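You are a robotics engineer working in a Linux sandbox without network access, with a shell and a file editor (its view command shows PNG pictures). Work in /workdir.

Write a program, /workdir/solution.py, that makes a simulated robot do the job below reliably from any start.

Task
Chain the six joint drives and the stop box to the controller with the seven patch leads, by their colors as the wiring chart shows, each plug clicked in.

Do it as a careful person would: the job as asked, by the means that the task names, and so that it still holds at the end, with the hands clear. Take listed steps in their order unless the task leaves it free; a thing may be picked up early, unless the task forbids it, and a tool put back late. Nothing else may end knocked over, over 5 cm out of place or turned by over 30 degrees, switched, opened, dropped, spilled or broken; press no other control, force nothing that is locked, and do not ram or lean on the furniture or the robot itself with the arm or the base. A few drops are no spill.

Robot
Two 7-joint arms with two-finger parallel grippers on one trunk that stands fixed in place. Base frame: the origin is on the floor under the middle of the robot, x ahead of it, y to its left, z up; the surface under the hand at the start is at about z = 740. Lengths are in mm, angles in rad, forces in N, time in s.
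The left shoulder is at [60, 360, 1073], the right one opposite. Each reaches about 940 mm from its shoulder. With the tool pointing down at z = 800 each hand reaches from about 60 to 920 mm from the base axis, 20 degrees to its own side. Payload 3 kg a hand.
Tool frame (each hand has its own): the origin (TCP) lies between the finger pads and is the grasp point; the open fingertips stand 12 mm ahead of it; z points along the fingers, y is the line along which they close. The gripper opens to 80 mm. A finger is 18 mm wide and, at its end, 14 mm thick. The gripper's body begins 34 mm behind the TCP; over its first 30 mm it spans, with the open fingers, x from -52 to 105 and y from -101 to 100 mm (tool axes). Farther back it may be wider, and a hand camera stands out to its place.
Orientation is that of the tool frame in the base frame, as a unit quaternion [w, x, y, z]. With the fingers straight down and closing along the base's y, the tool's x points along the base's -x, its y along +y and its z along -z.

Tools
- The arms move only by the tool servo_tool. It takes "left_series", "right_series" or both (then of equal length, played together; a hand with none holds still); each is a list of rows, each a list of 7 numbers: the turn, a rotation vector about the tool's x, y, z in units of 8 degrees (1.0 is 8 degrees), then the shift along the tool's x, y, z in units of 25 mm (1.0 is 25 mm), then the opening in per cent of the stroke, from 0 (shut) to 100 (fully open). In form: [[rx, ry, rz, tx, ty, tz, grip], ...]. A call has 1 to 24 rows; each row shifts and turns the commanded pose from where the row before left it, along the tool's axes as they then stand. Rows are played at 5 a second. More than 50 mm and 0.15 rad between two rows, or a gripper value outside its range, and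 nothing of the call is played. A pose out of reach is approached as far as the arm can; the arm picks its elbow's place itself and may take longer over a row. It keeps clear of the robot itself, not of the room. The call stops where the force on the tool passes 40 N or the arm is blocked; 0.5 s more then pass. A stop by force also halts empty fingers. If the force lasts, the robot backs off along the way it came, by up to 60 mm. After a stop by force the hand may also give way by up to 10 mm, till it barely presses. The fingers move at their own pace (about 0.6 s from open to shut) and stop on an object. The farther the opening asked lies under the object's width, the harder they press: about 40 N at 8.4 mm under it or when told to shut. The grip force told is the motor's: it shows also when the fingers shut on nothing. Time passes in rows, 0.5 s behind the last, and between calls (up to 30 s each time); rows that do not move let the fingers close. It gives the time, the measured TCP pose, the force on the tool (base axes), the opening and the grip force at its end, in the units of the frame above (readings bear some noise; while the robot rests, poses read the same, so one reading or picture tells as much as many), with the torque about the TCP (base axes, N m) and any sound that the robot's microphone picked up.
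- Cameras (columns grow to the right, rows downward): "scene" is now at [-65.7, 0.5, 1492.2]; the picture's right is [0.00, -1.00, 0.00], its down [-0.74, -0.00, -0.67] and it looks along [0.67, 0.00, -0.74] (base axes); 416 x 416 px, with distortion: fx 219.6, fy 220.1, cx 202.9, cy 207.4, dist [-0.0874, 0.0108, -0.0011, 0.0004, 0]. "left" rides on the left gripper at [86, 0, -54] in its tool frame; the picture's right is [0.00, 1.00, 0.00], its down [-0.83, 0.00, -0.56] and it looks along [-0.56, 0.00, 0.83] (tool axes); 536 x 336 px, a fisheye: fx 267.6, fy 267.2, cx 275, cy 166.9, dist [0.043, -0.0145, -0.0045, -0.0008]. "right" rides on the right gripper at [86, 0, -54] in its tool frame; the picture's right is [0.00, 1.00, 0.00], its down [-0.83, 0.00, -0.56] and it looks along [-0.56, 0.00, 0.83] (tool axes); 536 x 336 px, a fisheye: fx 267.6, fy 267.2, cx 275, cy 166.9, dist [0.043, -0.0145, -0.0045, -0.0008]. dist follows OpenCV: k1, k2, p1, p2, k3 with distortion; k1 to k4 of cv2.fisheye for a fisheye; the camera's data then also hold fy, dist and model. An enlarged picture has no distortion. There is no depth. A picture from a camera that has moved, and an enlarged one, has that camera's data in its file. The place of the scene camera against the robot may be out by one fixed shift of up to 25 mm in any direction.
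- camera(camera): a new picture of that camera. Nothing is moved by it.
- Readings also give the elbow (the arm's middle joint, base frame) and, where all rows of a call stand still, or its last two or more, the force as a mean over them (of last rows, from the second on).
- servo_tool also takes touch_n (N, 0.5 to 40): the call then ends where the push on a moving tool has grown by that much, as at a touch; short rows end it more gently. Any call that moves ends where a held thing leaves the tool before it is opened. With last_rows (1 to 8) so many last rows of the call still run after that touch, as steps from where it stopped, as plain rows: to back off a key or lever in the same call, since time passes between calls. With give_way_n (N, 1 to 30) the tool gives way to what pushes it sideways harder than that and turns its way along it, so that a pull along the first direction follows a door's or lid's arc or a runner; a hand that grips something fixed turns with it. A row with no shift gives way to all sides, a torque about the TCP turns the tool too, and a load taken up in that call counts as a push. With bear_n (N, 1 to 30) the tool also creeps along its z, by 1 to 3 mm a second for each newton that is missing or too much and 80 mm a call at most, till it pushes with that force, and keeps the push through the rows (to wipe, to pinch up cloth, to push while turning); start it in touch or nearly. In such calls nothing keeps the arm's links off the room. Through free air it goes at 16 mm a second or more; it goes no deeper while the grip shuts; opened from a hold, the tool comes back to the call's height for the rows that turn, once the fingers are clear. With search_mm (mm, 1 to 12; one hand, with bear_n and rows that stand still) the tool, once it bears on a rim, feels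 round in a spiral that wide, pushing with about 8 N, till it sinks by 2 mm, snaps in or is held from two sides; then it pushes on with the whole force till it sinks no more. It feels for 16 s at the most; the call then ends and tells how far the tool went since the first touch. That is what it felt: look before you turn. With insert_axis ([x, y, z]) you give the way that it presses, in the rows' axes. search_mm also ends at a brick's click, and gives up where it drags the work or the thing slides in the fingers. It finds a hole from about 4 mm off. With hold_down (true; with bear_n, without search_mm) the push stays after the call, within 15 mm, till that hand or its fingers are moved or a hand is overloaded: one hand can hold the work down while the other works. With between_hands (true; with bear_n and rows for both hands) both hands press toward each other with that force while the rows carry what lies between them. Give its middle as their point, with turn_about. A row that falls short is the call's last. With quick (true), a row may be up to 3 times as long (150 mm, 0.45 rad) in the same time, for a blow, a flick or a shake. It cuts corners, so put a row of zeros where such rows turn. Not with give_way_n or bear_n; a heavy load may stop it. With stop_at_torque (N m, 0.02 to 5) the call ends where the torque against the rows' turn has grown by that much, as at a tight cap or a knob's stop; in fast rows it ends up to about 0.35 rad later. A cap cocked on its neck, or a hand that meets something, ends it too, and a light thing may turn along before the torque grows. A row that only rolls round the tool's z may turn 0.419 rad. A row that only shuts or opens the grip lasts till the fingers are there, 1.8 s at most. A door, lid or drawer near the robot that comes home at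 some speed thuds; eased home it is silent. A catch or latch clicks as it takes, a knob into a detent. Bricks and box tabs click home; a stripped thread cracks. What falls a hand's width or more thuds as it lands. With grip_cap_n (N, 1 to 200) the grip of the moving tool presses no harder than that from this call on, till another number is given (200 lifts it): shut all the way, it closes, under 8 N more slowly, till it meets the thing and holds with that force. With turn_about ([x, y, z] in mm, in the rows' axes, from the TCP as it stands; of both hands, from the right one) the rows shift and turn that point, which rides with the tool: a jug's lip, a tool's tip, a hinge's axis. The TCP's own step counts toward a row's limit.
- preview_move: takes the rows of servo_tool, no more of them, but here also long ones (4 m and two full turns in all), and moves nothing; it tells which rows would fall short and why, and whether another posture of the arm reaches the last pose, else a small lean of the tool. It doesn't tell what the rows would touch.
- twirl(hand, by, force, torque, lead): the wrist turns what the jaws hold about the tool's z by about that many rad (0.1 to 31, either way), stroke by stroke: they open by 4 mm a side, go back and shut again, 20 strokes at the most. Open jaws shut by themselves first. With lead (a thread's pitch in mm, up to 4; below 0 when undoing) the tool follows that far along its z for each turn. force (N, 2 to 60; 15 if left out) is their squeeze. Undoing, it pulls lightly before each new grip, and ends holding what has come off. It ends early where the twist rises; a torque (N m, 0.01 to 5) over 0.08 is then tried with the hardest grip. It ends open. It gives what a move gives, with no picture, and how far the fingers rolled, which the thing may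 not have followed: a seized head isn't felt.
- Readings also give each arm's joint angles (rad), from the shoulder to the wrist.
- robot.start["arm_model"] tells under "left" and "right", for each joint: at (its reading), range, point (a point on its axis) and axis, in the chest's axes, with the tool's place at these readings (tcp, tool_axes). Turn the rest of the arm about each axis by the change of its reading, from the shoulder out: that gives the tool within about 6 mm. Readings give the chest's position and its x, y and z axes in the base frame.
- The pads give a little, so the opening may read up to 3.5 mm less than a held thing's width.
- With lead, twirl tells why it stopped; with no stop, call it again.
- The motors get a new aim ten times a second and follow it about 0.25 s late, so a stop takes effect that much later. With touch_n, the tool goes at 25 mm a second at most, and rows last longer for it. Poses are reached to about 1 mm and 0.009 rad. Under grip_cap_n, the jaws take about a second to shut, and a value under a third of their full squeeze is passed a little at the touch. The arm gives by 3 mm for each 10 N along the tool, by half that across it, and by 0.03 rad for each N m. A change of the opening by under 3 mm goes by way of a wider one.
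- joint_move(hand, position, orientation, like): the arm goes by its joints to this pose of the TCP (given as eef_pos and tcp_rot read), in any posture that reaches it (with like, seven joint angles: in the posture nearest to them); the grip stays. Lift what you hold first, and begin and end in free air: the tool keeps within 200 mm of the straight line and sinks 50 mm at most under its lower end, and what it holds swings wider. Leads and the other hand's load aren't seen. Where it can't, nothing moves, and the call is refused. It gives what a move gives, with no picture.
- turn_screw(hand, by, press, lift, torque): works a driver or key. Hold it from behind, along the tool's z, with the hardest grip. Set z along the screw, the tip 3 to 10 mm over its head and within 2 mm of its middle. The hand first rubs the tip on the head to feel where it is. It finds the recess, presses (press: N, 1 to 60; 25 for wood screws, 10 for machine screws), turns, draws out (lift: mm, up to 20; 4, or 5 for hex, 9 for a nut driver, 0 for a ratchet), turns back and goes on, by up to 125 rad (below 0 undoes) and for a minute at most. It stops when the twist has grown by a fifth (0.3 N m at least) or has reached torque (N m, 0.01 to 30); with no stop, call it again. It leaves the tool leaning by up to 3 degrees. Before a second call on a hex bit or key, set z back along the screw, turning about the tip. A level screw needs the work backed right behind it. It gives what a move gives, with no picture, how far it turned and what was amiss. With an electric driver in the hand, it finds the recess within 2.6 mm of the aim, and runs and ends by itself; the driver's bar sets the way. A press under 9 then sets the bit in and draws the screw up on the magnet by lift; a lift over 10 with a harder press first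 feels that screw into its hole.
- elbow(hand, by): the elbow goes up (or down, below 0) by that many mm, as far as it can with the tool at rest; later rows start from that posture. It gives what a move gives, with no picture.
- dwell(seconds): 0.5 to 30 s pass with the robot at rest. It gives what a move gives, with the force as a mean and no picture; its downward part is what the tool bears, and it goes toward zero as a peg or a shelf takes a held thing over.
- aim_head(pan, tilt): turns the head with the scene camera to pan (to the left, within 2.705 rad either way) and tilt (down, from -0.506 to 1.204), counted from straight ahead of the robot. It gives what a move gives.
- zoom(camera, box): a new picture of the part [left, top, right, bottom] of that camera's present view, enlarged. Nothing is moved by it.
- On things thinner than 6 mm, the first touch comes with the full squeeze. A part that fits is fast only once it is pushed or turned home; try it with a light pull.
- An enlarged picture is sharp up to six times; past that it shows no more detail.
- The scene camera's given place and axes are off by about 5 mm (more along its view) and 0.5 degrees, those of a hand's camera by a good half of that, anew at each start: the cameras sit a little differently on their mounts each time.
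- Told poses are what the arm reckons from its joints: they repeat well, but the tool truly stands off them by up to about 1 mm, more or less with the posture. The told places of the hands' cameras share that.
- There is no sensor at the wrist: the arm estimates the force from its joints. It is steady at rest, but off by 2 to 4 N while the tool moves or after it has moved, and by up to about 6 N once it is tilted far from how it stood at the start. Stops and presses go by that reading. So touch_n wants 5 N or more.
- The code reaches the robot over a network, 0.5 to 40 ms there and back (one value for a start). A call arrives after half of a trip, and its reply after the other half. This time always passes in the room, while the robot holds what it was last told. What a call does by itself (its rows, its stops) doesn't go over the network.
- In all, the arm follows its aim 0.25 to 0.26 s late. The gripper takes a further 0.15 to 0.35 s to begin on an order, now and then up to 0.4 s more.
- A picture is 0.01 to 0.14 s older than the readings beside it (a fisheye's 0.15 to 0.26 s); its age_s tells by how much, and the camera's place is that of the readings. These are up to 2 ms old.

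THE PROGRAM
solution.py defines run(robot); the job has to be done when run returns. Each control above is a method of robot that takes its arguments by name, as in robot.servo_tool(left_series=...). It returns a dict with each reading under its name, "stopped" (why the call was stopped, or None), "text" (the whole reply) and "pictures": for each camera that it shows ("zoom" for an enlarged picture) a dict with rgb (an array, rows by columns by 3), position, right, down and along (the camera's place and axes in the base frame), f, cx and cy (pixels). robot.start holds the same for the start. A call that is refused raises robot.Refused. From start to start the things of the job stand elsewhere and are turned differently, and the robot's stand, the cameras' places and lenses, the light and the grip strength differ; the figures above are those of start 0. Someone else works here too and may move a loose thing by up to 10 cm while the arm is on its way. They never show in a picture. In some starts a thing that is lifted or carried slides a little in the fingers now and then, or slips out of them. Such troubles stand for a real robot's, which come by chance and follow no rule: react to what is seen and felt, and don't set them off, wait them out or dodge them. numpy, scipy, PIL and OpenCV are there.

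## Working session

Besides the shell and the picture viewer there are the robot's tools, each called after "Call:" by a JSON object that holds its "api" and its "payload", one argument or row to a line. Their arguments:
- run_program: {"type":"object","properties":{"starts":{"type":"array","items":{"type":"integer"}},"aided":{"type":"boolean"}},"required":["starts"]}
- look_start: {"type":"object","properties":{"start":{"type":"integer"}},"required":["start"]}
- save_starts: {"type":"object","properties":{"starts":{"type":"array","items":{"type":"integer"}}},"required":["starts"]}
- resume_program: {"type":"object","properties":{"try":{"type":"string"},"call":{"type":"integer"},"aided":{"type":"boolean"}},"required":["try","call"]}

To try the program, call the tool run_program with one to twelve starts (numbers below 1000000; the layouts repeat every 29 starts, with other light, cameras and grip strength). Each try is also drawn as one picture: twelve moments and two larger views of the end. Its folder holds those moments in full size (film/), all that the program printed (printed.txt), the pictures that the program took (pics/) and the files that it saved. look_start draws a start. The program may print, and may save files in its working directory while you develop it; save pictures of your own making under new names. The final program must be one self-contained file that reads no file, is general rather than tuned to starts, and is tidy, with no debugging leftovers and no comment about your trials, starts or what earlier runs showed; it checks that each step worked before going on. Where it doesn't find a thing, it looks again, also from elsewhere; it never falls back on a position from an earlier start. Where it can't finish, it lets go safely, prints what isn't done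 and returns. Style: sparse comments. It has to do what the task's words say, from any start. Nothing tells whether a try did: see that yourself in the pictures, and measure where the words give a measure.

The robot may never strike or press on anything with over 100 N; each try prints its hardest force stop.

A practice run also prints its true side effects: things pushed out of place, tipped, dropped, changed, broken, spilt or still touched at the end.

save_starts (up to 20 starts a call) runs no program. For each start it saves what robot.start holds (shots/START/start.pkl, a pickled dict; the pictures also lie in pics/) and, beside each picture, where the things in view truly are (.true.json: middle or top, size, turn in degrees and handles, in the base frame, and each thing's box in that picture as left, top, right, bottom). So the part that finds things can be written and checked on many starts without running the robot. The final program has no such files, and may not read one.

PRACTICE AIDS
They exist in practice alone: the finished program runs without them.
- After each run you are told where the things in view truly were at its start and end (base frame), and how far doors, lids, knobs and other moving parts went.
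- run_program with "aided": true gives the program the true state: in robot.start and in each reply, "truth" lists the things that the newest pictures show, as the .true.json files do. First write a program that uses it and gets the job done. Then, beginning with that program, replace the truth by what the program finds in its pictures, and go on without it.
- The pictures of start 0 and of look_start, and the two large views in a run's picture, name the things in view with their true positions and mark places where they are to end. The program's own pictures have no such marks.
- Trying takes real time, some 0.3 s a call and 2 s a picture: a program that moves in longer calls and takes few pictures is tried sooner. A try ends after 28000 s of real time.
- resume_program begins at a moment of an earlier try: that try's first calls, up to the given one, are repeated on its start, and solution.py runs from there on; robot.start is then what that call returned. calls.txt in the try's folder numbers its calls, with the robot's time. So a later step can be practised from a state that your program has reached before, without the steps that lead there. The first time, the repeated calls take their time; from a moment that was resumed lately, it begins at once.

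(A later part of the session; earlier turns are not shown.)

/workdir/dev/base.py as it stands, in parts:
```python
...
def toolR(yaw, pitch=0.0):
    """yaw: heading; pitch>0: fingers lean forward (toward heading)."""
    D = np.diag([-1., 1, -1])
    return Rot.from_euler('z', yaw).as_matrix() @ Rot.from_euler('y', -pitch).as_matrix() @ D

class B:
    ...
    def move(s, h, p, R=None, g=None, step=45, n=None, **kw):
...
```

Call:
{"api": "run_program", "payload": {
  "starts": [0],
  "aided": true
}}

```text
start 0: the program ran to its end; ended at 5 s after 9 calls; force stops 0; side effects: none; picture: runs/003_start0/film.png
truly, at the start (base frame, mm): red patch lead middle [573.0, 53.0, 743.0]; red plug middle [644.0, 70.0, 747.0], turned -97.0 degrees; red plug middle [638.0, 20.0, 747.0], turned -97.0 degrees; blue patch lead middle [584.0, 254.0, 743.0]; blue plug middle [652.0, 282.0, 747.0], turned -87.0 degrees; blue plug middle [655.0, 232.0, 747.0], turned -87.0 degrees; blue patch lead middle [596.0, -54.0, 743.0]; blue plug middle [664.0, -26.0, 747.0], turned -87.0 degrees; blue plug middle [666.0, -76.0, 747.0], turned -87.0 degrees; blue patch lead middle [650.0, -264.0, 743.0]; blue plug middle [724.0, -267.0, 747.0], turned -112.0 degrees; blue plug middle [705.0, -313.0, 747.0], turned -112.0 degrees; yellow patch lead middle [660.0, 354.0, 743.0]; yellow plug middle [714.0, 405.0, 747.0], turned -66.0 degrees; yellow plug middle [734.0, 359.0, 747.0], turned -66.0 degrees; yellow patch lead middle [663.0, 84.0, 745.0]
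truly, at the end (base frame, mm): red patch lead middle [573.0, 53.0, 743.0]; red plug middle [644.0, 70.0, 747.0], turned -97.0 degrees; red plug middle [638.0, 20.0, 747.0], turned -97.0 degrees; blue patch lead middle [584.0, 254.0, 743.0]; blue plug middle [652.0, 282.0, 747.0], turned -87.0 degrees; blue plug middle [655.0, 232.0, 747.0], turned -87.0 degrees; blue patch lead middle [596.0, -54.0, 743.0]; blue plug middle [664.0, -26.0, 747.0], turned -87.0 degrees; blue plug middle [666.0, -76.0, 747.0], turned -87.0 degrees; blue patch lead middle [650.0, -264.0, 743.0]; blue plug middle [724.0, -267.0, 747.0], turned -112.0 degrees; blue plug middle [705.0, -313.0, 747.0], turned -112.0 degrees; yellow patch lead middle [660.0, 354.0, 743.0]; yellow plug middle [714.0, 405.0, 747.0], turned -66.0 degrees; yellow plug middle [734.0, 359.0, 747.0], turned -66.0 degrees; yellow patch lead middle [663.0, 84.0, 745.0]
4.02 times; it has an f, cx and cy of its own
{'position': array([-6.5700e+01,  5.0000e-01,  1.4922e+03]), 'right': array([ 0.0046, -1.    ,  0.    ]), 'down': array([-0.7392, -0.0034, -0.6735]), 'along': array([ 0.6735,  0.0031, -0.7392]), 'f': 883.3, 'cx': 199.3, 'cy': 567.5, 'age_s': 0.083} (416, 416, 3) ['zoom']
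left to [640. 230. 860.] err [0.3 0.2 0.3] [-0.006  0.003  0.001] F [-1.3, 0.8, -0.3] w 80.1 stop None pics [] t 1.9
clock: 1.9
left_eef_pos: [640.3, 230.2, 860.3]
left_tcp_rot: [0.148, 0.0, 0.989, 0.003]
left_ft_force: [-1.3, 0.8, -0.3]
left_wrist_torque: [-0.11, -0.14, 0.05]
left_width: 80.1
left_gripper_force: 0.0
left_joint angles: [0.215, 0.394, -0.014, 2.248, -0.278, 0.216, 0.466]
left_elbow: [253.1, 319.2, 1333.1]
right_eef_pos: [568.4, -205.6, 1095.7]
right_tcp_rot: [0.0, -0.001, 1.0, 0.0]
right_ft_force: [1.4, -2.3, -2.5]
right_wrist_torque: [0.24, 0.15, -0.02]
right_width: 80.1
right_gripper_force: 0.0
right_joint angles: [0.206, -0.066, 0.087, 2.082, 0.005, 1.124, 0.29]
right_elbow: [117.9, -339.9, 1393.7]
left joints allow a turn about the tool's z of: [4.712, -2.618]
chest position: [-0.4, 0.2, 1073.1]
chest axes: [[1.0, 0.0, 0.0002], [0.0, 1.0, -0.0001], [-0.0002, 0.0001, 1.0]]
head pan, tilt: [0.005, 0.833]
1.90 times; it has an f, cx and cy of its own
{'position': array([541.4, 230.3, 886.8]), 'right': array([-0.0011,  1.    ,  0.0051]), 'down': array([ 0.6247, -0.0033,  0.7809]), 'along': array([ 0.7809,  0.004 , -0.6247]), 'f': 508.4, 'cx': 267.8, 'cy': 284.0, 'age_s': 0.225} (536, 536, 3) ['zoom']
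right to [ 640. -120.  860.] err [ 0.3  0.5 -0.7] [-0.002  0.001  0.002] F [1.7, -1.8, -3.0] w 80.1 stop None pics [] t 3.9
left to [660. 250. 800.] err [-0.4  0.1  0.1] [0.006 0.002 0.004] F [-0.5, 1.3, 0.6] w 80.1 stop None pics [] t 5.1
taken
```

```bash
cd /workdir; ls -R runs/003_start0; cat runs/003_start0/calls.txt; cd runs/003_start0/pics; python3 -c "
import cv2,glob,numpy as np
f=sorted(glob.glob('*zoom*.png')); print(f)
ims=[cv2.resize(cv2.imread(x),(640,640),interpolation=cv2.INTER_CUBIC) for x in f]
ims.append(ims[0]*0)
cv2.imwrite('/tmp/a.png',np.vstack([np.hstack(ims[:3]),np.hstack(ims[3:6])]))
"
```

```text
runs/003_start0:
calls.txt
film
film.png
pics
printed.txt
solution.py

runs/003_start0/film:
00_0s.png
01_0s.png
02_0s.png
03_5s.png
04_5s.png
05_5s.png
06_5s.png
07_5s.png
08_5s.png
09_5s.png
10_5s.png
11_5s.png

runs/003_start0/pics:
000_left.json
000_left.png
000_right.json
000_right.png
000_scene.json
000_scene.png
001_zoom.json
001_zoom.png
002_zoom.json
002_zoom.png
004_zoom.json
004_zoom.png
006_zoom.json
006_zoom.png
009_zoom.json
009_zoom.png
010_left.json
010_left.png
1 0.0 s zoom
2 0.0 s zoom
3 1.9 s servo_tool
4 1.9 s zoom
5 3.9 s servo_tool
6 3.9 s zoom
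7 5.1 s servo_tool
8 5.2 s zoom
9 5.2 s camera
['001_zoom.png', '002_zoom.png', '004_zoom.png', '006_zoom.png', '009_zoom.png']
```

View /tmp/a.png

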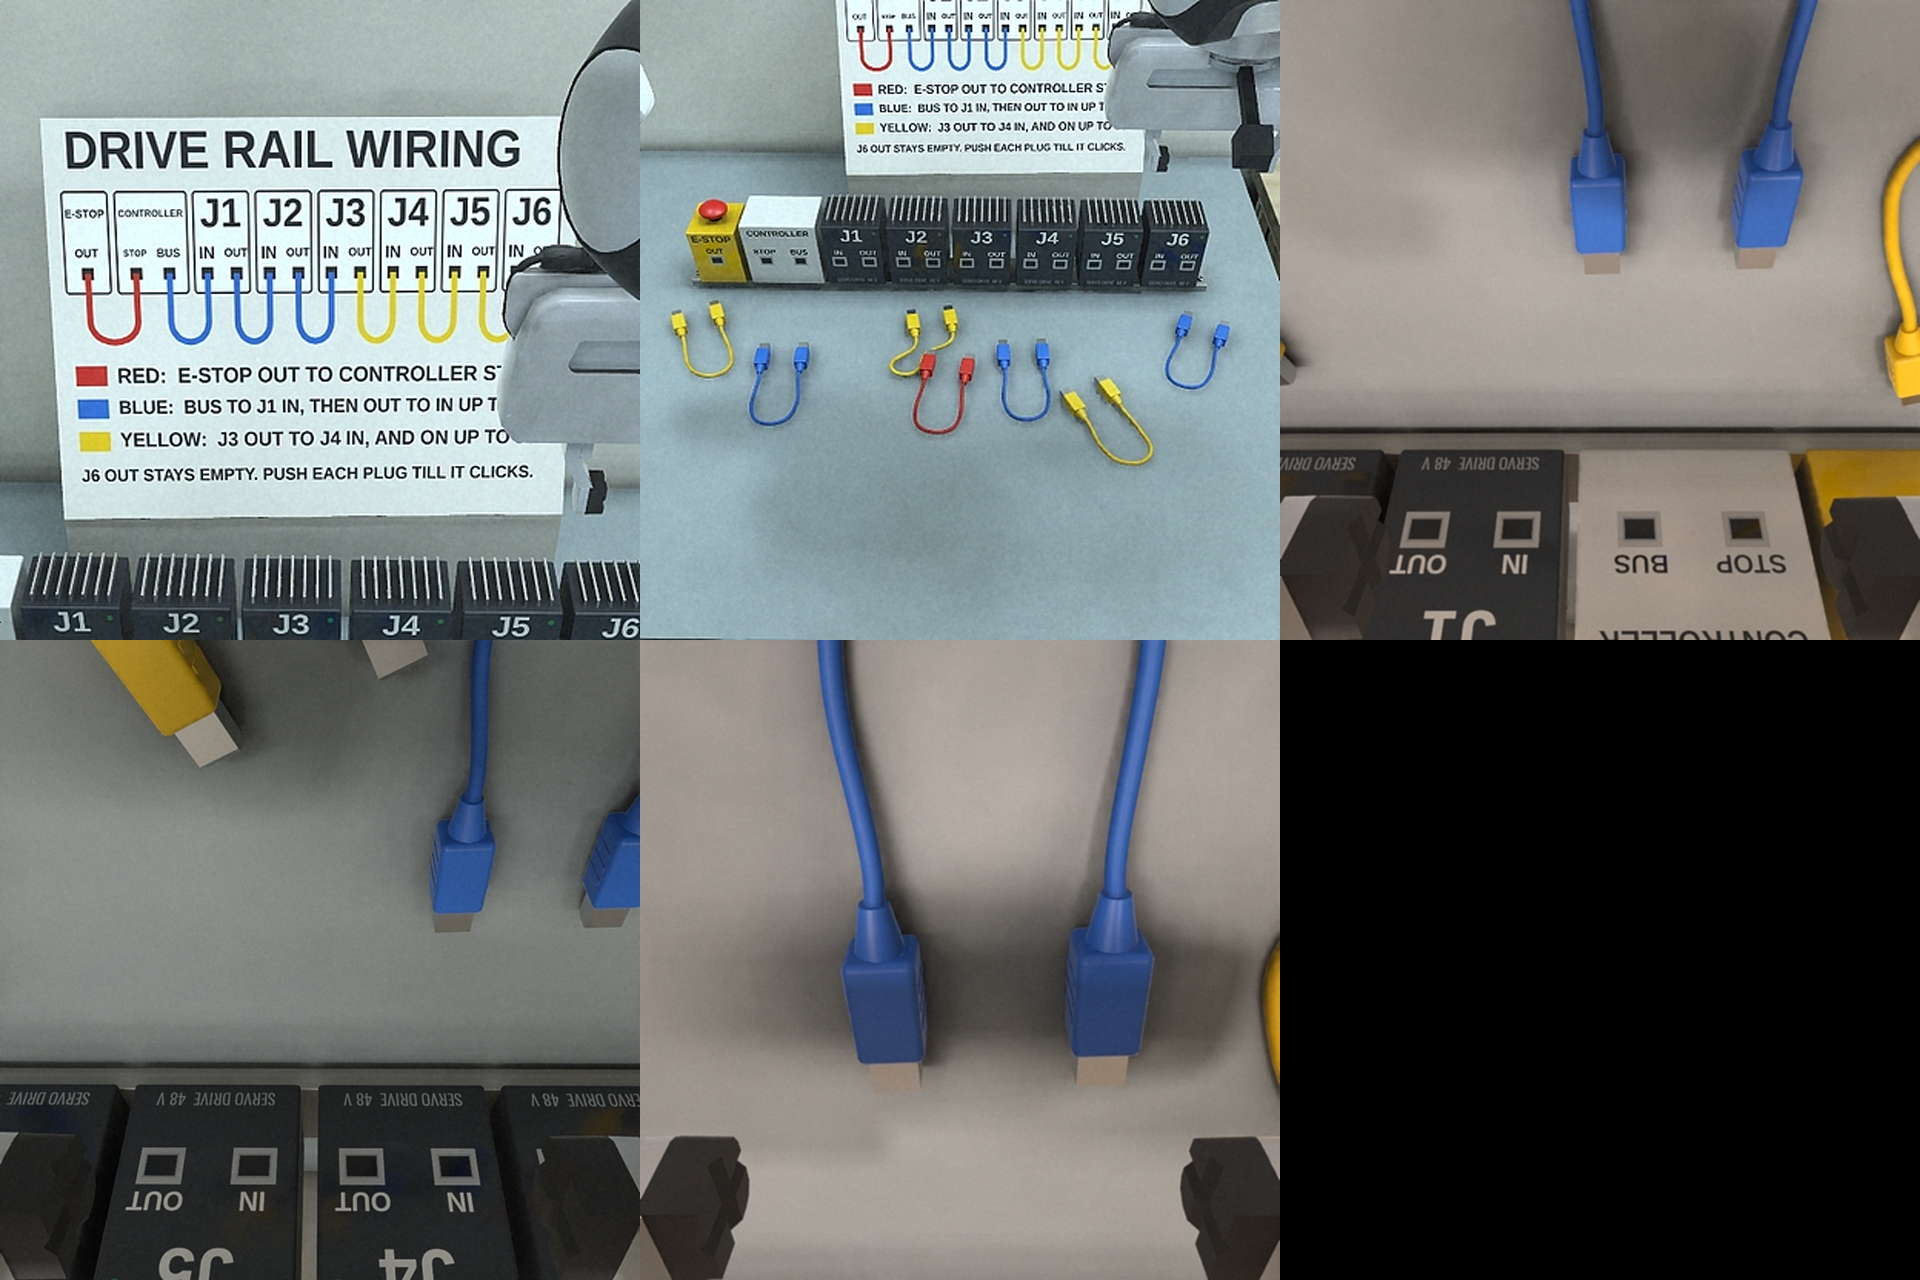

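```bash
cd /workdir; cat dev/base.py > solution.py; cat >> solution.py <<'E'

def run(robot):
    b = B(robot)
    def Z(h, box=None):
        if box: return robot.zoom(camera=h, box=box)
        return robot.camera(camera=h)
    full = [100, 0, 436, 336]
    # rail from several places with the left camera
    for p, yaw, pit in [([720, 270, 850], 0, 0.5), ([720, 170, 850], 0, 0.5), ([680, 220, 930], 0, 0.3), ([720, 220, 830], 0.4, 0.4), ([720, 220, 830], -0.4, 0.4)]:
        b.move('left', p, toolR(yaw, pit)); robot.dwell(seconds=0.5)
        Z('left', [150, 50, 400, 300])
    b.move('left', [600, 300, 1000], toolR(0, 0.0))
    for p, yaw, pit in [([720, -150, 850], 0, 0.5), ([720, -50, 850], 0, 0.5), ([720, 50, 850], 0, 0.5)]:
        b.move('right', p, toolR(yaw, pit)); robot.dwell(seconds=0.5)
        Z('right', [150, 50, 400, 300])
    # the left gripper from the side
    b.move('right', [600, -150, 950], toolR(0, 0))
    b.move('left', [600, 200, 900], toolR(0, 0.0))
    b.move('right', [600, -50, 950], toolR(np.pi / 2, 0.9)); robot.dwell(seconds=0.5)
    Z('right'); Z('right', [150, 50, 400, 300])
    b.move('left', [600, 200, 850], toolR(np.pi/2, 0.0), g=20); robot.dwell(seconds=0.5)
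    Z('right'); Z('right', [150, 50, 400, 300])
E
```

```text
(no output)
```

Call:
{"api": "run_program", "payload": {
  "starts": [0]
}}

```text
start 0: the program ran to its end; ended at 34 s after 35 calls; force stops 0; side effects: none; picture: runs/004_start0/film.png
truly, at the start (base frame, mm): red patch lead middle [573.0, 53.0, 743.0]; red plug middle [644.0, 70.0, 747.0], turned -97.0 degrees; red plug middle [638.0, 20.0, 747.0], turned -97.0 degrees; blue patch lead middle [584.0, 254.0, 743.0]; blue plug middle [652.0, 282.0, 747.0], turned -87.0 degrees; blue plug middle [655.0, 232.0, 747.0], turned -87.0 degrees; blue patch lead middle [596.0, -54.0, 743.0]; blue plug middle [664.0, -26.0, 747.0], turned -87.0 degrees; blue plug middle [666.0, -76.0, 747.0], turned -87.0 degrees; blue patch lead middle [650.0, -264.0, 743.0]; blue plug middle [724.0, -267.0, 747.0], turned -112.0 degrees; blue plug middle [705.0, -313.0, 747.0], turned -112.0 degrees; yellow patch lead middle [660.0, 354.0, 743.0]; yellow plug middle [714.0, 405.0, 747.0], turned -66.0 degrees; yellow plug middle [734.0, 359.0, 747.0], turned -66.0 degrees; yellow patch lead middle [663.0, 84.0, 745.0]
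truly, at the end (base frame, mm): red patch lead middle [573.0, 53.0, 743.0]; red plug middle [644.0, 70.0, 747.0], turned -97.0 degrees; red plug middle [638.0, 20.0, 747.0], turned -97.0 degrees; blue patch lead middle [584.0, 254.0, 743.0]; blue plug middle [652.0, 282.0, 747.0], turned -87.0 degrees; blue plug middle [655.0, 232.0, 747.0], turned -87.0 degrees; blue patch lead middle [596.0, -54.0, 743.0]; blue plug middle [664.0, -26.0, 747.0], turned -87.0 degrees; blue plug middle [666.0, -76.0, 747.0], turned -87.0 degrees; blue patch lead middle [650.0, -264.0, 743.0]; blue plug middle [724.0, -267.0, 747.0], turned -112.0 degrees; blue plug middle [705.0, -313.0, 747.0], turned -112.0 degrees; yellow patch lead middle [660.0, 354.0, 743.0]; yellow plug middle [714.0, 405.0, 747.0], turned -66.0 degrees; yellow plug middle [734.0, 359.0, 747.0], turned -66.0 degrees; yellow patch lead middle [663.0, 84.0, 745.0]
left to [720. 270. 850.] err [-0.6 -0.5 -0.6] [0.    0.003 0.   ] F [-0.7, 1.5, -0.6] w 80.1 stop None pics [] t 2.2
left to [720. 170. 850.] err [-0.3  0.6 -0.2] [0.    0.001 0.   ] F [0.5, 0.7, 0.2] w 80.1 stop None pics [] t 5.0
left to [680. 220. 930.] err [ 0.2  0.5 -0.8] [ 0.002 -0.005  0.002] F [0.5, 0.8, -1.1] w 80.1 stop None pics [] t 7.2
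left to [720. 220. 830.] err [ 0.2  0.3 -0.5] [ 0.002 -0.003  0.001] F [-0.5, -0.5, -1.1] w 80.1 stop None pics [] t 10.0
left to [720. 220. 830.] err [-0.1 -0.4  0.1] [-0.003  0.    -0.001] F [-1.2, 0.1, -0.9] w 80.1 stop None pics [] t 12.7
left to [ 600.  300. 1000.] err [ 0.1  1.1 -0.4] [-0.002 -0.006 -0.004] F [-0.5, -0.4, -0.3] w 80.1 stop None pics [] t 15.2
right to [ 720. -150.  850.] err [ 0.1 -0.3 -0.3] [0.    0.003 0.002] F [2.5, -1.5, -1.4] w 80.1 stop None pics [] t 17.4
right to [720. -50. 850.] err [ 0.3 -0.9 -0.3] [0.005 0.005 0.003] F [1.9, -0.8, -2.1] w 80.1 stop None pics [] t 19.5
right to [720.  50. 850.] err [ 0.6 -1.8 -0.6] [0.005 0.005 0.003] F [2.0, -0.3, -2.6] w 80.1 stop None pics [] t 21.6
right to [ 600. -150.  950.] err [-0.8  0.2  0.1] [-0.006 -0.006 -0.002] F [1.2, -1.6, -2.4] w 80.1 stop None pics [] t 24.3
left to [600. 200. 900.] err [-0.1  0.3 -0.1] [-0.006 -0.002 -0.002] F [-2.0, 0.3, 0.0] w 80.1 stop None pics [] t 25.6
right to [600. -50. 950.] err [ 0.2 -0.1 -0.1] [-0.001 -0.005 -0.003] F [1.9, 0.1, -2.5] w 80.1 stop None pics [] t 28.7
left to [600. 200. 850.] err [ 0.   0.6 -0.7] [ 0.001  0.001 -0.001] F [-0.3, 0.5, 0.4] w 15.6 stop None pics [] t 32.8
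```

```bash
cd /workdir; cat > dev/mont.py <<'E'
import sys, cv2, numpy as np, os
def mont(files, cols, size, out):
    ims=[]
    for f in files:
        im=cv2.imread(f); k=size/max(im.shape[:2])
        im=cv2.resize(im,None,fx=k,fy=k,interpolation=cv2.INTER_CUBIC if k>1 else cv2.INTER_AREA)
        cv2.putText(im,os.path.basename(f)[:-4],(4,14),0,0.45,(0,0,255),1)
        ims.append(im)
    H=max(i.shape[0] for i in ims); W=max(i.shape[1] for i in ims)
    ims=[cv2.copyMakeBorder(i,0,H-i.shape[0],0,W-i.shape[1],0) for i in ims]
    while len(ims)%cols: ims.append(ims[0]*0)
    cv2.imwrite(out,np.vstack([np.hstack(ims[i:i+cols]) for i in range(0,len(ims),cols)]))
if __name__=='__main__':
    mont(sys.argv[3:],int(sys.argv[1]),int(sys.argv[2]),'/tmp/a.png')
E
ls runs/004_start0/pics/*.png | tail -n +4 | xargs python3 dev/mont.py 4 450
```

```text
(no output)
```

View /tmp/a.png

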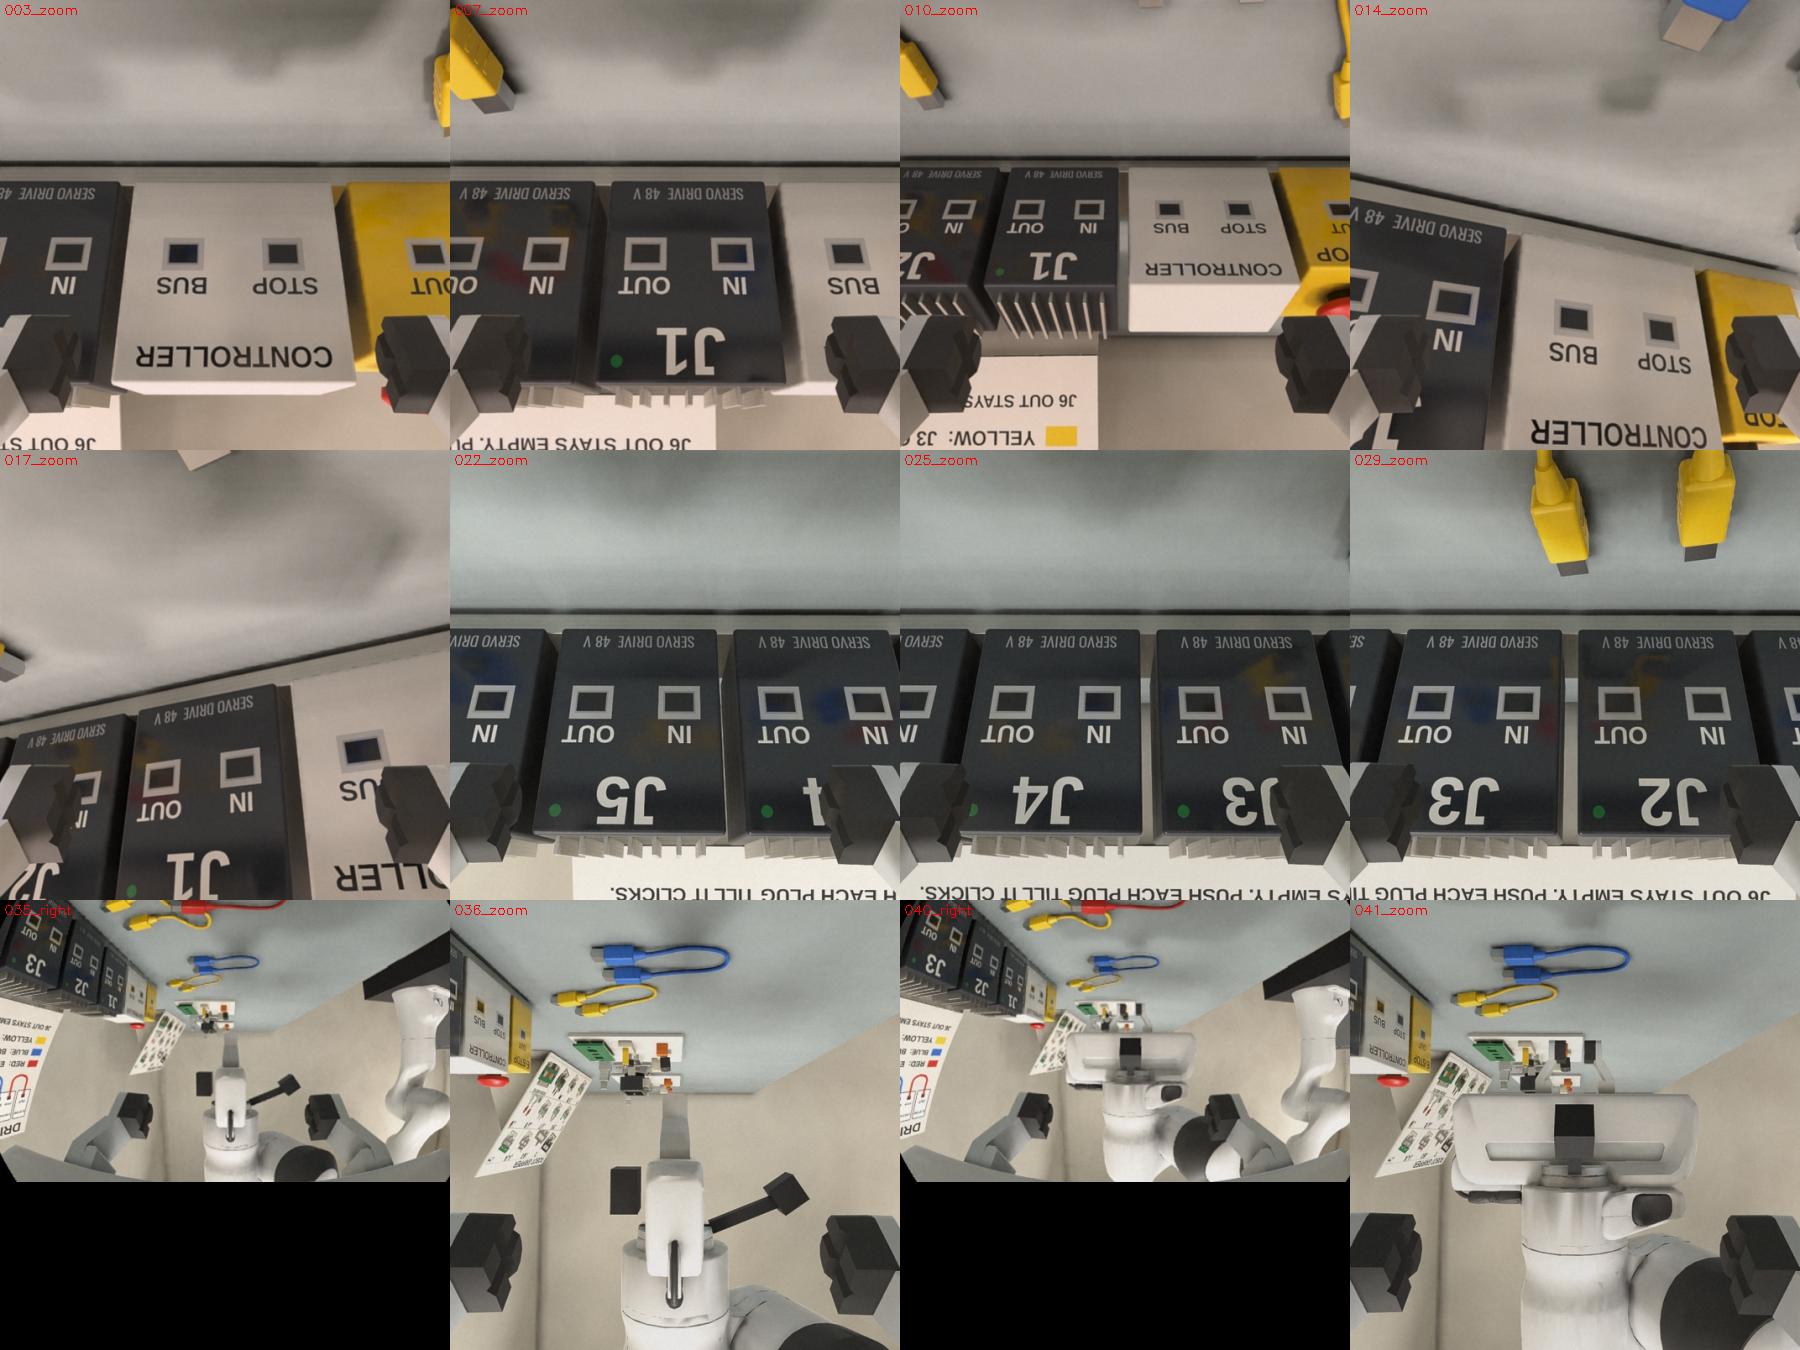

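```bash
cd /workdir; cat > dev/geo.py <<'E'
import json, cv2, numpy as np
def load(path):
    d=json.load(open(path+'.json'))
    for k in ('position','right','down','along','dist'):
        if k in d: d[k]=np.array(d[k],float)
    d['rgb']=cv2.imread(path+'.png')[:,:,::-1].copy()
    return d
def axes(c): return np.array([c['right'],c['down'],c['along']])
def proj(c,P):
    q=(np.asarray(P,float)-c['position'])@axes(c).T
    x,y=q[...,0]/q[...,2],q[...,1]/q[...,2]
    m=c.get('model')
    if m=='fisheye':
        r=np.hypot(q[...,0],q[...,1])+1e-9; t=np.arctan2(r,q[...,2]); k=c['dist']
        td=t*(1+k[0]*t**2+k[1]*t**4+k[2]*t**6+k[3]*t**8)
        x,y=q[...,0]*td/r,q[...,1]*td/r
    elif m=='radial':
        k1,k2,p1,p2,k3=c['dist']; r2=x*x+y*y; s=1+k1*r2+k2*r2**2+k3*r2**3
        x,y=x*s+2*p1*x*y+p2*(r2+2*x*x),y*s+p1*(r2+2*y*y)+2*p2*x*y
    return np.stack([c['f']*x+c['cx'],c.get('fy',c['f'])*y+c['cy']],-1)
def ray(c,uv):
    uv=np.asarray(uv,float)
    d=np.stack([(uv[...,0]-c['cx'])/c['f'],(uv[...,1]-c['cy'])/c['f'],np.ones(uv.shape[:-1])],-1)@axes(c)
    return d/np.linalg.norm(d,axis=-1,keepdims=True)
def tri(obs):
    A=np.zeros((3,3));b=np.zeros(3)
    for c,uv in obs:
        d=ray(c,uv);M=np.eye(3)-np.outer(d,d);A+=M;b+=M@c['position']
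    P=np.linalg.solve(A,b)
    return P,[np.round(proj(c,P)-uv,1) for c,uv in obs]
def onplane(c,uv,n,d):
    r=ray(c,uv);t=(d-c['position']@n)/(r@n)
    return c['position']+r*t[...,None]
def rect(c,o,ex,ey,nx,ny):
    X,Y=np.meshgrid(np.arange(nx),np.arange(ny))
    P=np.array(o)+X[...,None]*np.array(ex)+Y[...,None]*np.array(ey)
    uv=proj(c,P).astype(np.float32)
    return cv2.remap(c['rgb'],uv[...,0],uv[...,1],cv2.INTER_CUBIC)
E
cat > /tmp/t.py <<'E'
import sys; sys.path.insert(0,'dev')
from geo import *
L=lambda n: load(f'runs/004_start0/pics/{n:03d}_zoom')
k=536/450
def o(n,x,y,i):
    return (L(n),np.array([(x-450*(i%4))*k,(y-450*(i//4))*k]))
print('BUS',tri([o(3,183,253,0),o(7,845,253,1),o(10,1169,209,2),o(14,1574,318,3),o(17,362,751,4)]))
print('STOP',tri([o(3,283,253,0),o(10,1239,209,2),o(14,1661,331,3)]))
print('J1IN',tri([o(3,68,253,0),o(7,732,253,1),o(10,1089,209,2),o(14,1455,302,3),o(17,240,767,4)]))
print('J4IN',tri([o(22,869,702,5),o(25,1099,702,6)]))
print('J3OUT',tri([o(29,1429,702,7),o(25,1200,702,6)]))
c=L(36)
for nm,uv in dict(boxlo=(610,1167),boxhi=(610,1214),boxin=(640,1167),body1=(648,1165),body2=(702,1165),fing1=(663,1095),fing2=(684,1095),cam1=(782,1172),cam2=(809,1194),cam3=(790,1216),cam4=(765,1190)).items():
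    u=np.array([(uv[0]-450)*k,(uv[1]-900)*k])
    print(nm,[ (onplane(c,u,np.array([0,1,0.]),y)-[600,200,900]).round(0) for y in (100,150,190,200)])
E
python3 /tmp/t.py
```

```text
BUS (array([793.83709967, 250.1210716 , 787.7135456 ]), [array([-2.4, -1.1]), array([ 4. , -0.8]), array([-0.4,  0. ]), array([-4.2,  1.1]), array([ 3.8, -0.3])])
STOP (array([793.0085837 , 296.24449981, 788.23583804]), [array([-0.4, -0.6]), array([ 0.6, -0.2]), array([-0.5,  0.6])])
J1IN (array([793.23148337, 198.20406155, 787.91677439]), [array([-2. , -1.2]), array([ 2.7, -1. ]), array([ 0.4, -0.3]), array([-4.7,  1.2]), array([2.7, 0.8])])
J4IN (array([793.2367481 , -63.21239845, 788.5211556 ]), [array([ 0. , -0.6]), array([0. , 0.6])])
J3OUT (array([793.14744008, -17.38311691, 788.26961114]), [array([-0. ,  0.3]), array([ 0.1, -0.3])])
boxlo [array([  37., -100.,   34.]), array([ 45., -50.,  38.]), array([ 51., -10.,  41.]), array([53.,  0., 41.])]
boxhi [array([  37., -100.,   61.]), array([ 45., -50.,  71.]), array([ 51., -10.,  78.]), array([52.,  0., 80.])]
boxin [array([  19., -100.,   34.]), array([ 24., -50.,  38.]), array([ 27., -10.,  41.]), array([28.,  0., 41.])]
body1 [array([  15., -100.,   33.]), array([ 18., -50.,  36.]), array([ 21., -10.,  39.]), array([21.,  0., 40.])]
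body2 [array([ -17., -100.,   33.]), array([-21., -50.,  36.]), array([-23., -10.,  39.]), array([-24.,   0.,  40.])]
fing1 [array([   6., -100.,   -9.]), array([  7., -50., -14.]), array([  9., -10., -18.]), array([  9.,   0., -19.])]
fing2 [array([  -7., -100.,   -9.]), array([ -8., -50., -14.]), array([ -9., -10., -18.]), array([ -9.,   0., -19.])]
cam1 [array([ -65., -100.,   37.]), array([-77., -50.,  41.]), array([-88., -10.,  45.]), array([-90.,   0.,  45.])]
cam2 [array([ -80., -100.,   50.]), array([-96., -50.,  57.]), array([-109.,  -10.,   62.]), array([-112.,    0.,   64.])]
cam3 [array([ -69., -100.,   63.]), array([-83., -50.,  72.]), array([-93., -10.,  80.]), array([-96.,   0.,  81.])]
cam4 [array([ -54., -100.,   48.]), array([-65., -50.,  54.]), array([-74., -10.,  59.]), array([-76.,   0.,  60.])]
```

```bash
cd /workdir; cat > /tmp/t.py <<'E'
import sys; sys.path.insert(0,'dev')
from geo import *
L=lambda n: load(f'runs/004_start0/pics/{n:03d}_zoom')
out=[]
for n,y0 in [(3,380),(7,280),(10,380),(25,40)]:
    im=rect(L(n),[793.3,y0,860],[0,-.25,0],[0,0,-.25],900,500)[:,:,::-1].copy()
    for y in range(y0,y0-225,-10):
        x=int((y0-y)*4); cv2.line(im,(x,0),(x,8),(0,0,255)); 
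        if y%20==0: cv2.putText(im,str(y),(x-10,20),0,0.35,(0,0,255))
    for z in range(860,735,-10):
        x=int((860-z)*4); cv2.line(im,(0,x),(8,x),(0,0,255)); cv2.putText(im,str(z),(10,x+4),0,0.35,(0,0,255))
    out.append(im)
cv2.imwrite('/tmp/a.png',np.vstack([np.hstack(out[:2]),np.hstack(out[2:])]))
E
python3 /tmp/t.py
```

```text
(no output)
```

View /tmp/a.png

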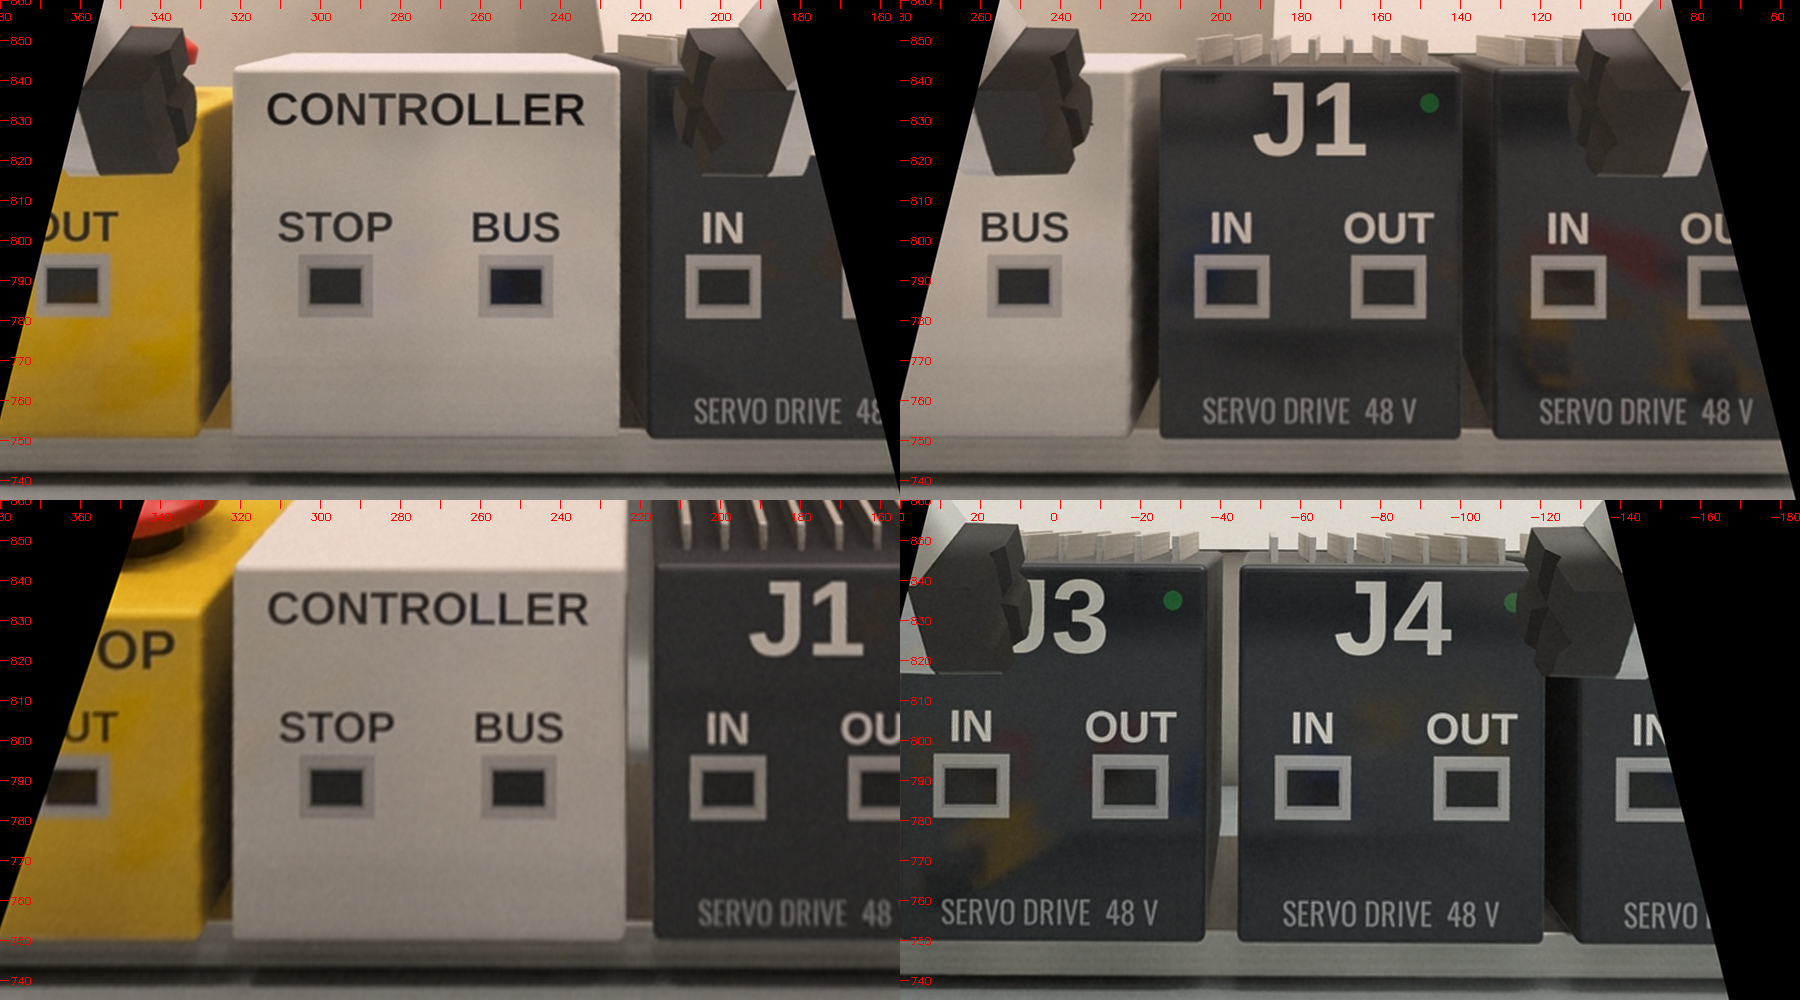

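```bash
cd /workdir
cat dev/base.py > solution.py; cat >> solution.py <<'E'

FL = np.diag([-1., -1, 1])
def run(robot):
    b = B(robot)
    def Z(h, box=None):
        robot.dwell(seconds=0.5)
        if box: return robot.zoom(camera=h, box=box)
        return robot.camera(camera=h)
    th = np.radians(27)
    b.move('left', [600, 300, 950], toolR(np.radians(-90)))
    b.move('left', [600, 282, 880], toolR(np.radians(3), th) @ FL)
    print(b.r['text'])
    Z('left')
    b.move('right', [600, 60, 800], toolR(np.radians(75), 0.5))
    print(b.r['text'])
    Z('right', [215, 130, 335, 250])
    ax = np.array([np.cos(np.radians(3)), np.sin(np.radians(3)), 0])
    c = np.array([652, 282, 747.])
    g = c - 4 * ax + [0, 0, 9.5]
    b.move('left', g + [0, 0, 40], g=45)
    Z('left', [185, 130, 365, 310])
    b.move('left', g, step=15)
    Z('left', [215, 190, 335, 310])
    Z('right', [215, 130, 335, 250])
    b.move('left', g, g=0, n=4)
    Z('left', [215, 190, 335, 310])
    Z('right', [215, 130, 335, 250])
    b.move('left', g + [0, 0, 41], step=15)
    Z('left', [215, 190, 335, 310])
    Z('right', [185, 130, 365, 310])
    Z('left')
    b.move('left', g + [0, 0, 100], step=15)
    Z('right', [185, 130, 365, 310])
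    Z('left')
E
```

```text
(no output)
```

Call:
{"api": "run_program", "payload": {
  "starts": [0],
  "aided": true
}}

```text
start 0: the program ran to its end; ended at 27 s after 32 calls; force stops 0; side effects: patch blue a is still touched; picture: runs/005_start0/film.png
truly, at the start (base frame, mm): red patch lead middle [573.0, 53.0, 743.0]; red plug middle [644.0, 70.0, 747.0], turned -97.0 degrees; red plug middle [638.0, 20.0, 747.0], turned -97.0 degrees; blue patch lead middle [584.0, 254.0, 743.0]; blue plug middle [652.0, 282.0, 747.0], turned -87.0 degrees; blue plug middle [655.0, 232.0, 747.0], turned -87.0 degrees; blue patch lead middle [596.0, -54.0, 743.0]; blue plug middle [664.0, -26.0, 747.0], turned -87.0 degrees; blue plug middle [666.0, -76.0, 747.0], turned -87.0 degrees; blue patch lead middle [650.0, -264.0, 743.0]; blue plug middle [724.0, -267.0, 747.0], turned -112.0 degrees; blue plug middle [705.0, -313.0, 747.0], turned -112.0 degrees; yellow patch lead middle [660.0, 354.0, 743.0]; yellow plug middle [714.0, 405.0, 747.0], turned -66.0 degrees; yellow plug middle [734.0, 359.0, 747.0], turned -66.0 degrees; yellow patch lead middle [663.0, 84.0, 745.0]
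truly, at the end (base frame, mm): red patch lead middle [573.0, 53.0, 743.0]; red plug middle [644.0, 70.0, 747.0], turned -97.0 degrees; red plug middle [638.0, 20.0, 747.0], turned -97.0 degrees; blue patch lead middle [580.0, 257.0, 817.0]; blue plug middle [652.0, 281.0, 847.0], turned -87.0 degrees; blue plug middle [637.0, 233.0, 759.0], turned -114.0 degrees; blue patch lead middle [596.0, -54.0, 743.0]; blue plug middle [664.0, -26.0, 747.0], turned -87.0 degrees; blue plug middle [666.0, -76.0, 747.0], turned -87.0 degrees; blue patch lead middle [650.0, -264.0, 743.0]; yellow patch lead middle [660.0, 354.0, 743.0]; yellow plug middle [714.0, 405.0, 747.0], turned -66.0 degrees; yellow plug middle [734.0, 359.0, 747.0], turned -66.0 degrees; yellow patch lead middle [663.0, 84.0, 745.0]; yellow plug middle [719.0, 94.0, 747.0], turned -79.0 degrees; yellow plug middle [729.0, 45.0, 747.0], turned -79.0 degrees
 pics [] t 2.9
left to [600. 282. 880.] err [ 0.4 -0.6  0.2] [ 0.001 -0.001  0.003] F [-0.5, 0.3, -0.1] w 80.1 stop None pics [] t 5.8
clock: 5.8
left_eef_pos: [600.4, 281.4, 880.2]
left_tcp_rot: [-0.007, 0.972, 0.024, 0.233]
left_ft_force: [-0.5, 0.3, -0.1]
left_wrist_torque: [-0.09, 0.0, 0.2]
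left_width: 80.1
left_gripper_force: 0.0
left_joint angles: [0.141, 0.278, -0.134, 2.396, -1.114, -0.002, -1.957]
left_elbow: [225.1, 348.0, 1354.0]
right_eef_pos: [568.4, -205.6, 1095.7]
right_tcp_rot: [0.0, -0.001, 1.0, 0.0]
right_ft_force: [2.3, -2.5, -1.1]
right_wrist_torque: [0.29, 0.22, -0.03]
right_width: 80.1
right_gripper_force: 0.0
right_joint angles: [0.206, -0.066, 0.087, 2.082, 0.005, 1.124, 0.29]
right_elbow: [118.0, -341.1, 1393.8]
left joints allow a turn about the tool's z of: [1.745, -5.934]
chest position: [-0.2, 0.1, 1073.1]
chest axes: [[1.0, 0.0, 0.0], [0.0, 1.0, 0.0], [0.0, 0.0, 1.0]]
head pan, tilt: [0.005, 0.833]
right to [600.  60. 800.] err [-0.3  0.3 -0.4] [-0.001  0.003  0.   ] F [1.9, -0.4, -2.3] w 80.1 stop None pics [] t 9.5
clock: 9.5
left_eef_pos: [600.5, 281.9, 880.0]
left_tcp_rot: [-0.008, 0.972, 0.027, 0.233]
left_ft_force: [-0.5, -0.3, -1.4]
left_wrist_torque: [0.18, 0.03, 0.05]
left_width: 80.1
left_gripper_force: 0.0
left_joint angles: [0.138, 0.278, -0.131, 2.396, -1.108, 0.0, -1.96]
left_elbow: [224.9, 348.0, 1354.1]
right_eef_pos: [599.7, 60.3, 799.6]
right_tcp_rot: [0.195, -0.59, 0.769, 0.15]
right_ft_force: [1.9, -0.4, -2.3]
right_wrist_torque: [0.11, 0.15, 0.18]
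right_width: 80.1
right_gripper_force: 0.0
right_joint angles: [0.169, 0.801, 0.494, 1.92, 0.12, 0.141, -0.958]
right_elbow: [327.1, -275.1, 1240.9]
right joints allow a turn about the tool's z of: [3.665, -3.491]
chest position: [0.0, 0.2, 1073.1]
chest axes: [[1.0, 0.0001, -0.0001], [-0.0001, 1.0, -0.0001], [0.0001, 0.0001, 1.0]]
head pan, tilt: [0.005, 0.833]
left to [648.  281.8 796.5] err [-0.7 -1.5  0.1] [-0.001  0.001  0.003] F [-0.6, -0.4, 0.8] w 36.4 stop None pics [] t 11.6
left to [648.  281.8 756.5] err [ 0.5 -0.4 -0.4] [-0.     0.001  0.001] F [0.4, 1.2, 0.4] w 36.4 stop None pics [] t 13.7
left to [648.  281.8 756.5] err [ 0.7 -0.1 -0.6] [-0.     0.001  0.001] F [0.5, 1.1, 0.4] w 15.1 stop None pics [] t 17.4
left to [648.  281.8 797.5] err [ 1.  -0.6  0.1] [0.001 0.001 0.001] F [1.1, 0.7, -0.8] w 15.1 stop None pics [] t 20.6
left to [648.  281.8 856.5] err [-0.1 -0.2 -0.5] [-0.     0.001  0.001] F [-0.6, 0.7, -0.8] w 15.1 stop None pics [] t 24.9
```

```bash
cd /workdir; ls runs/005_start0/pics/*.png | tail -n +4 | xargs python3 dev/mont.py 4 450
```

```text
(no output)
```

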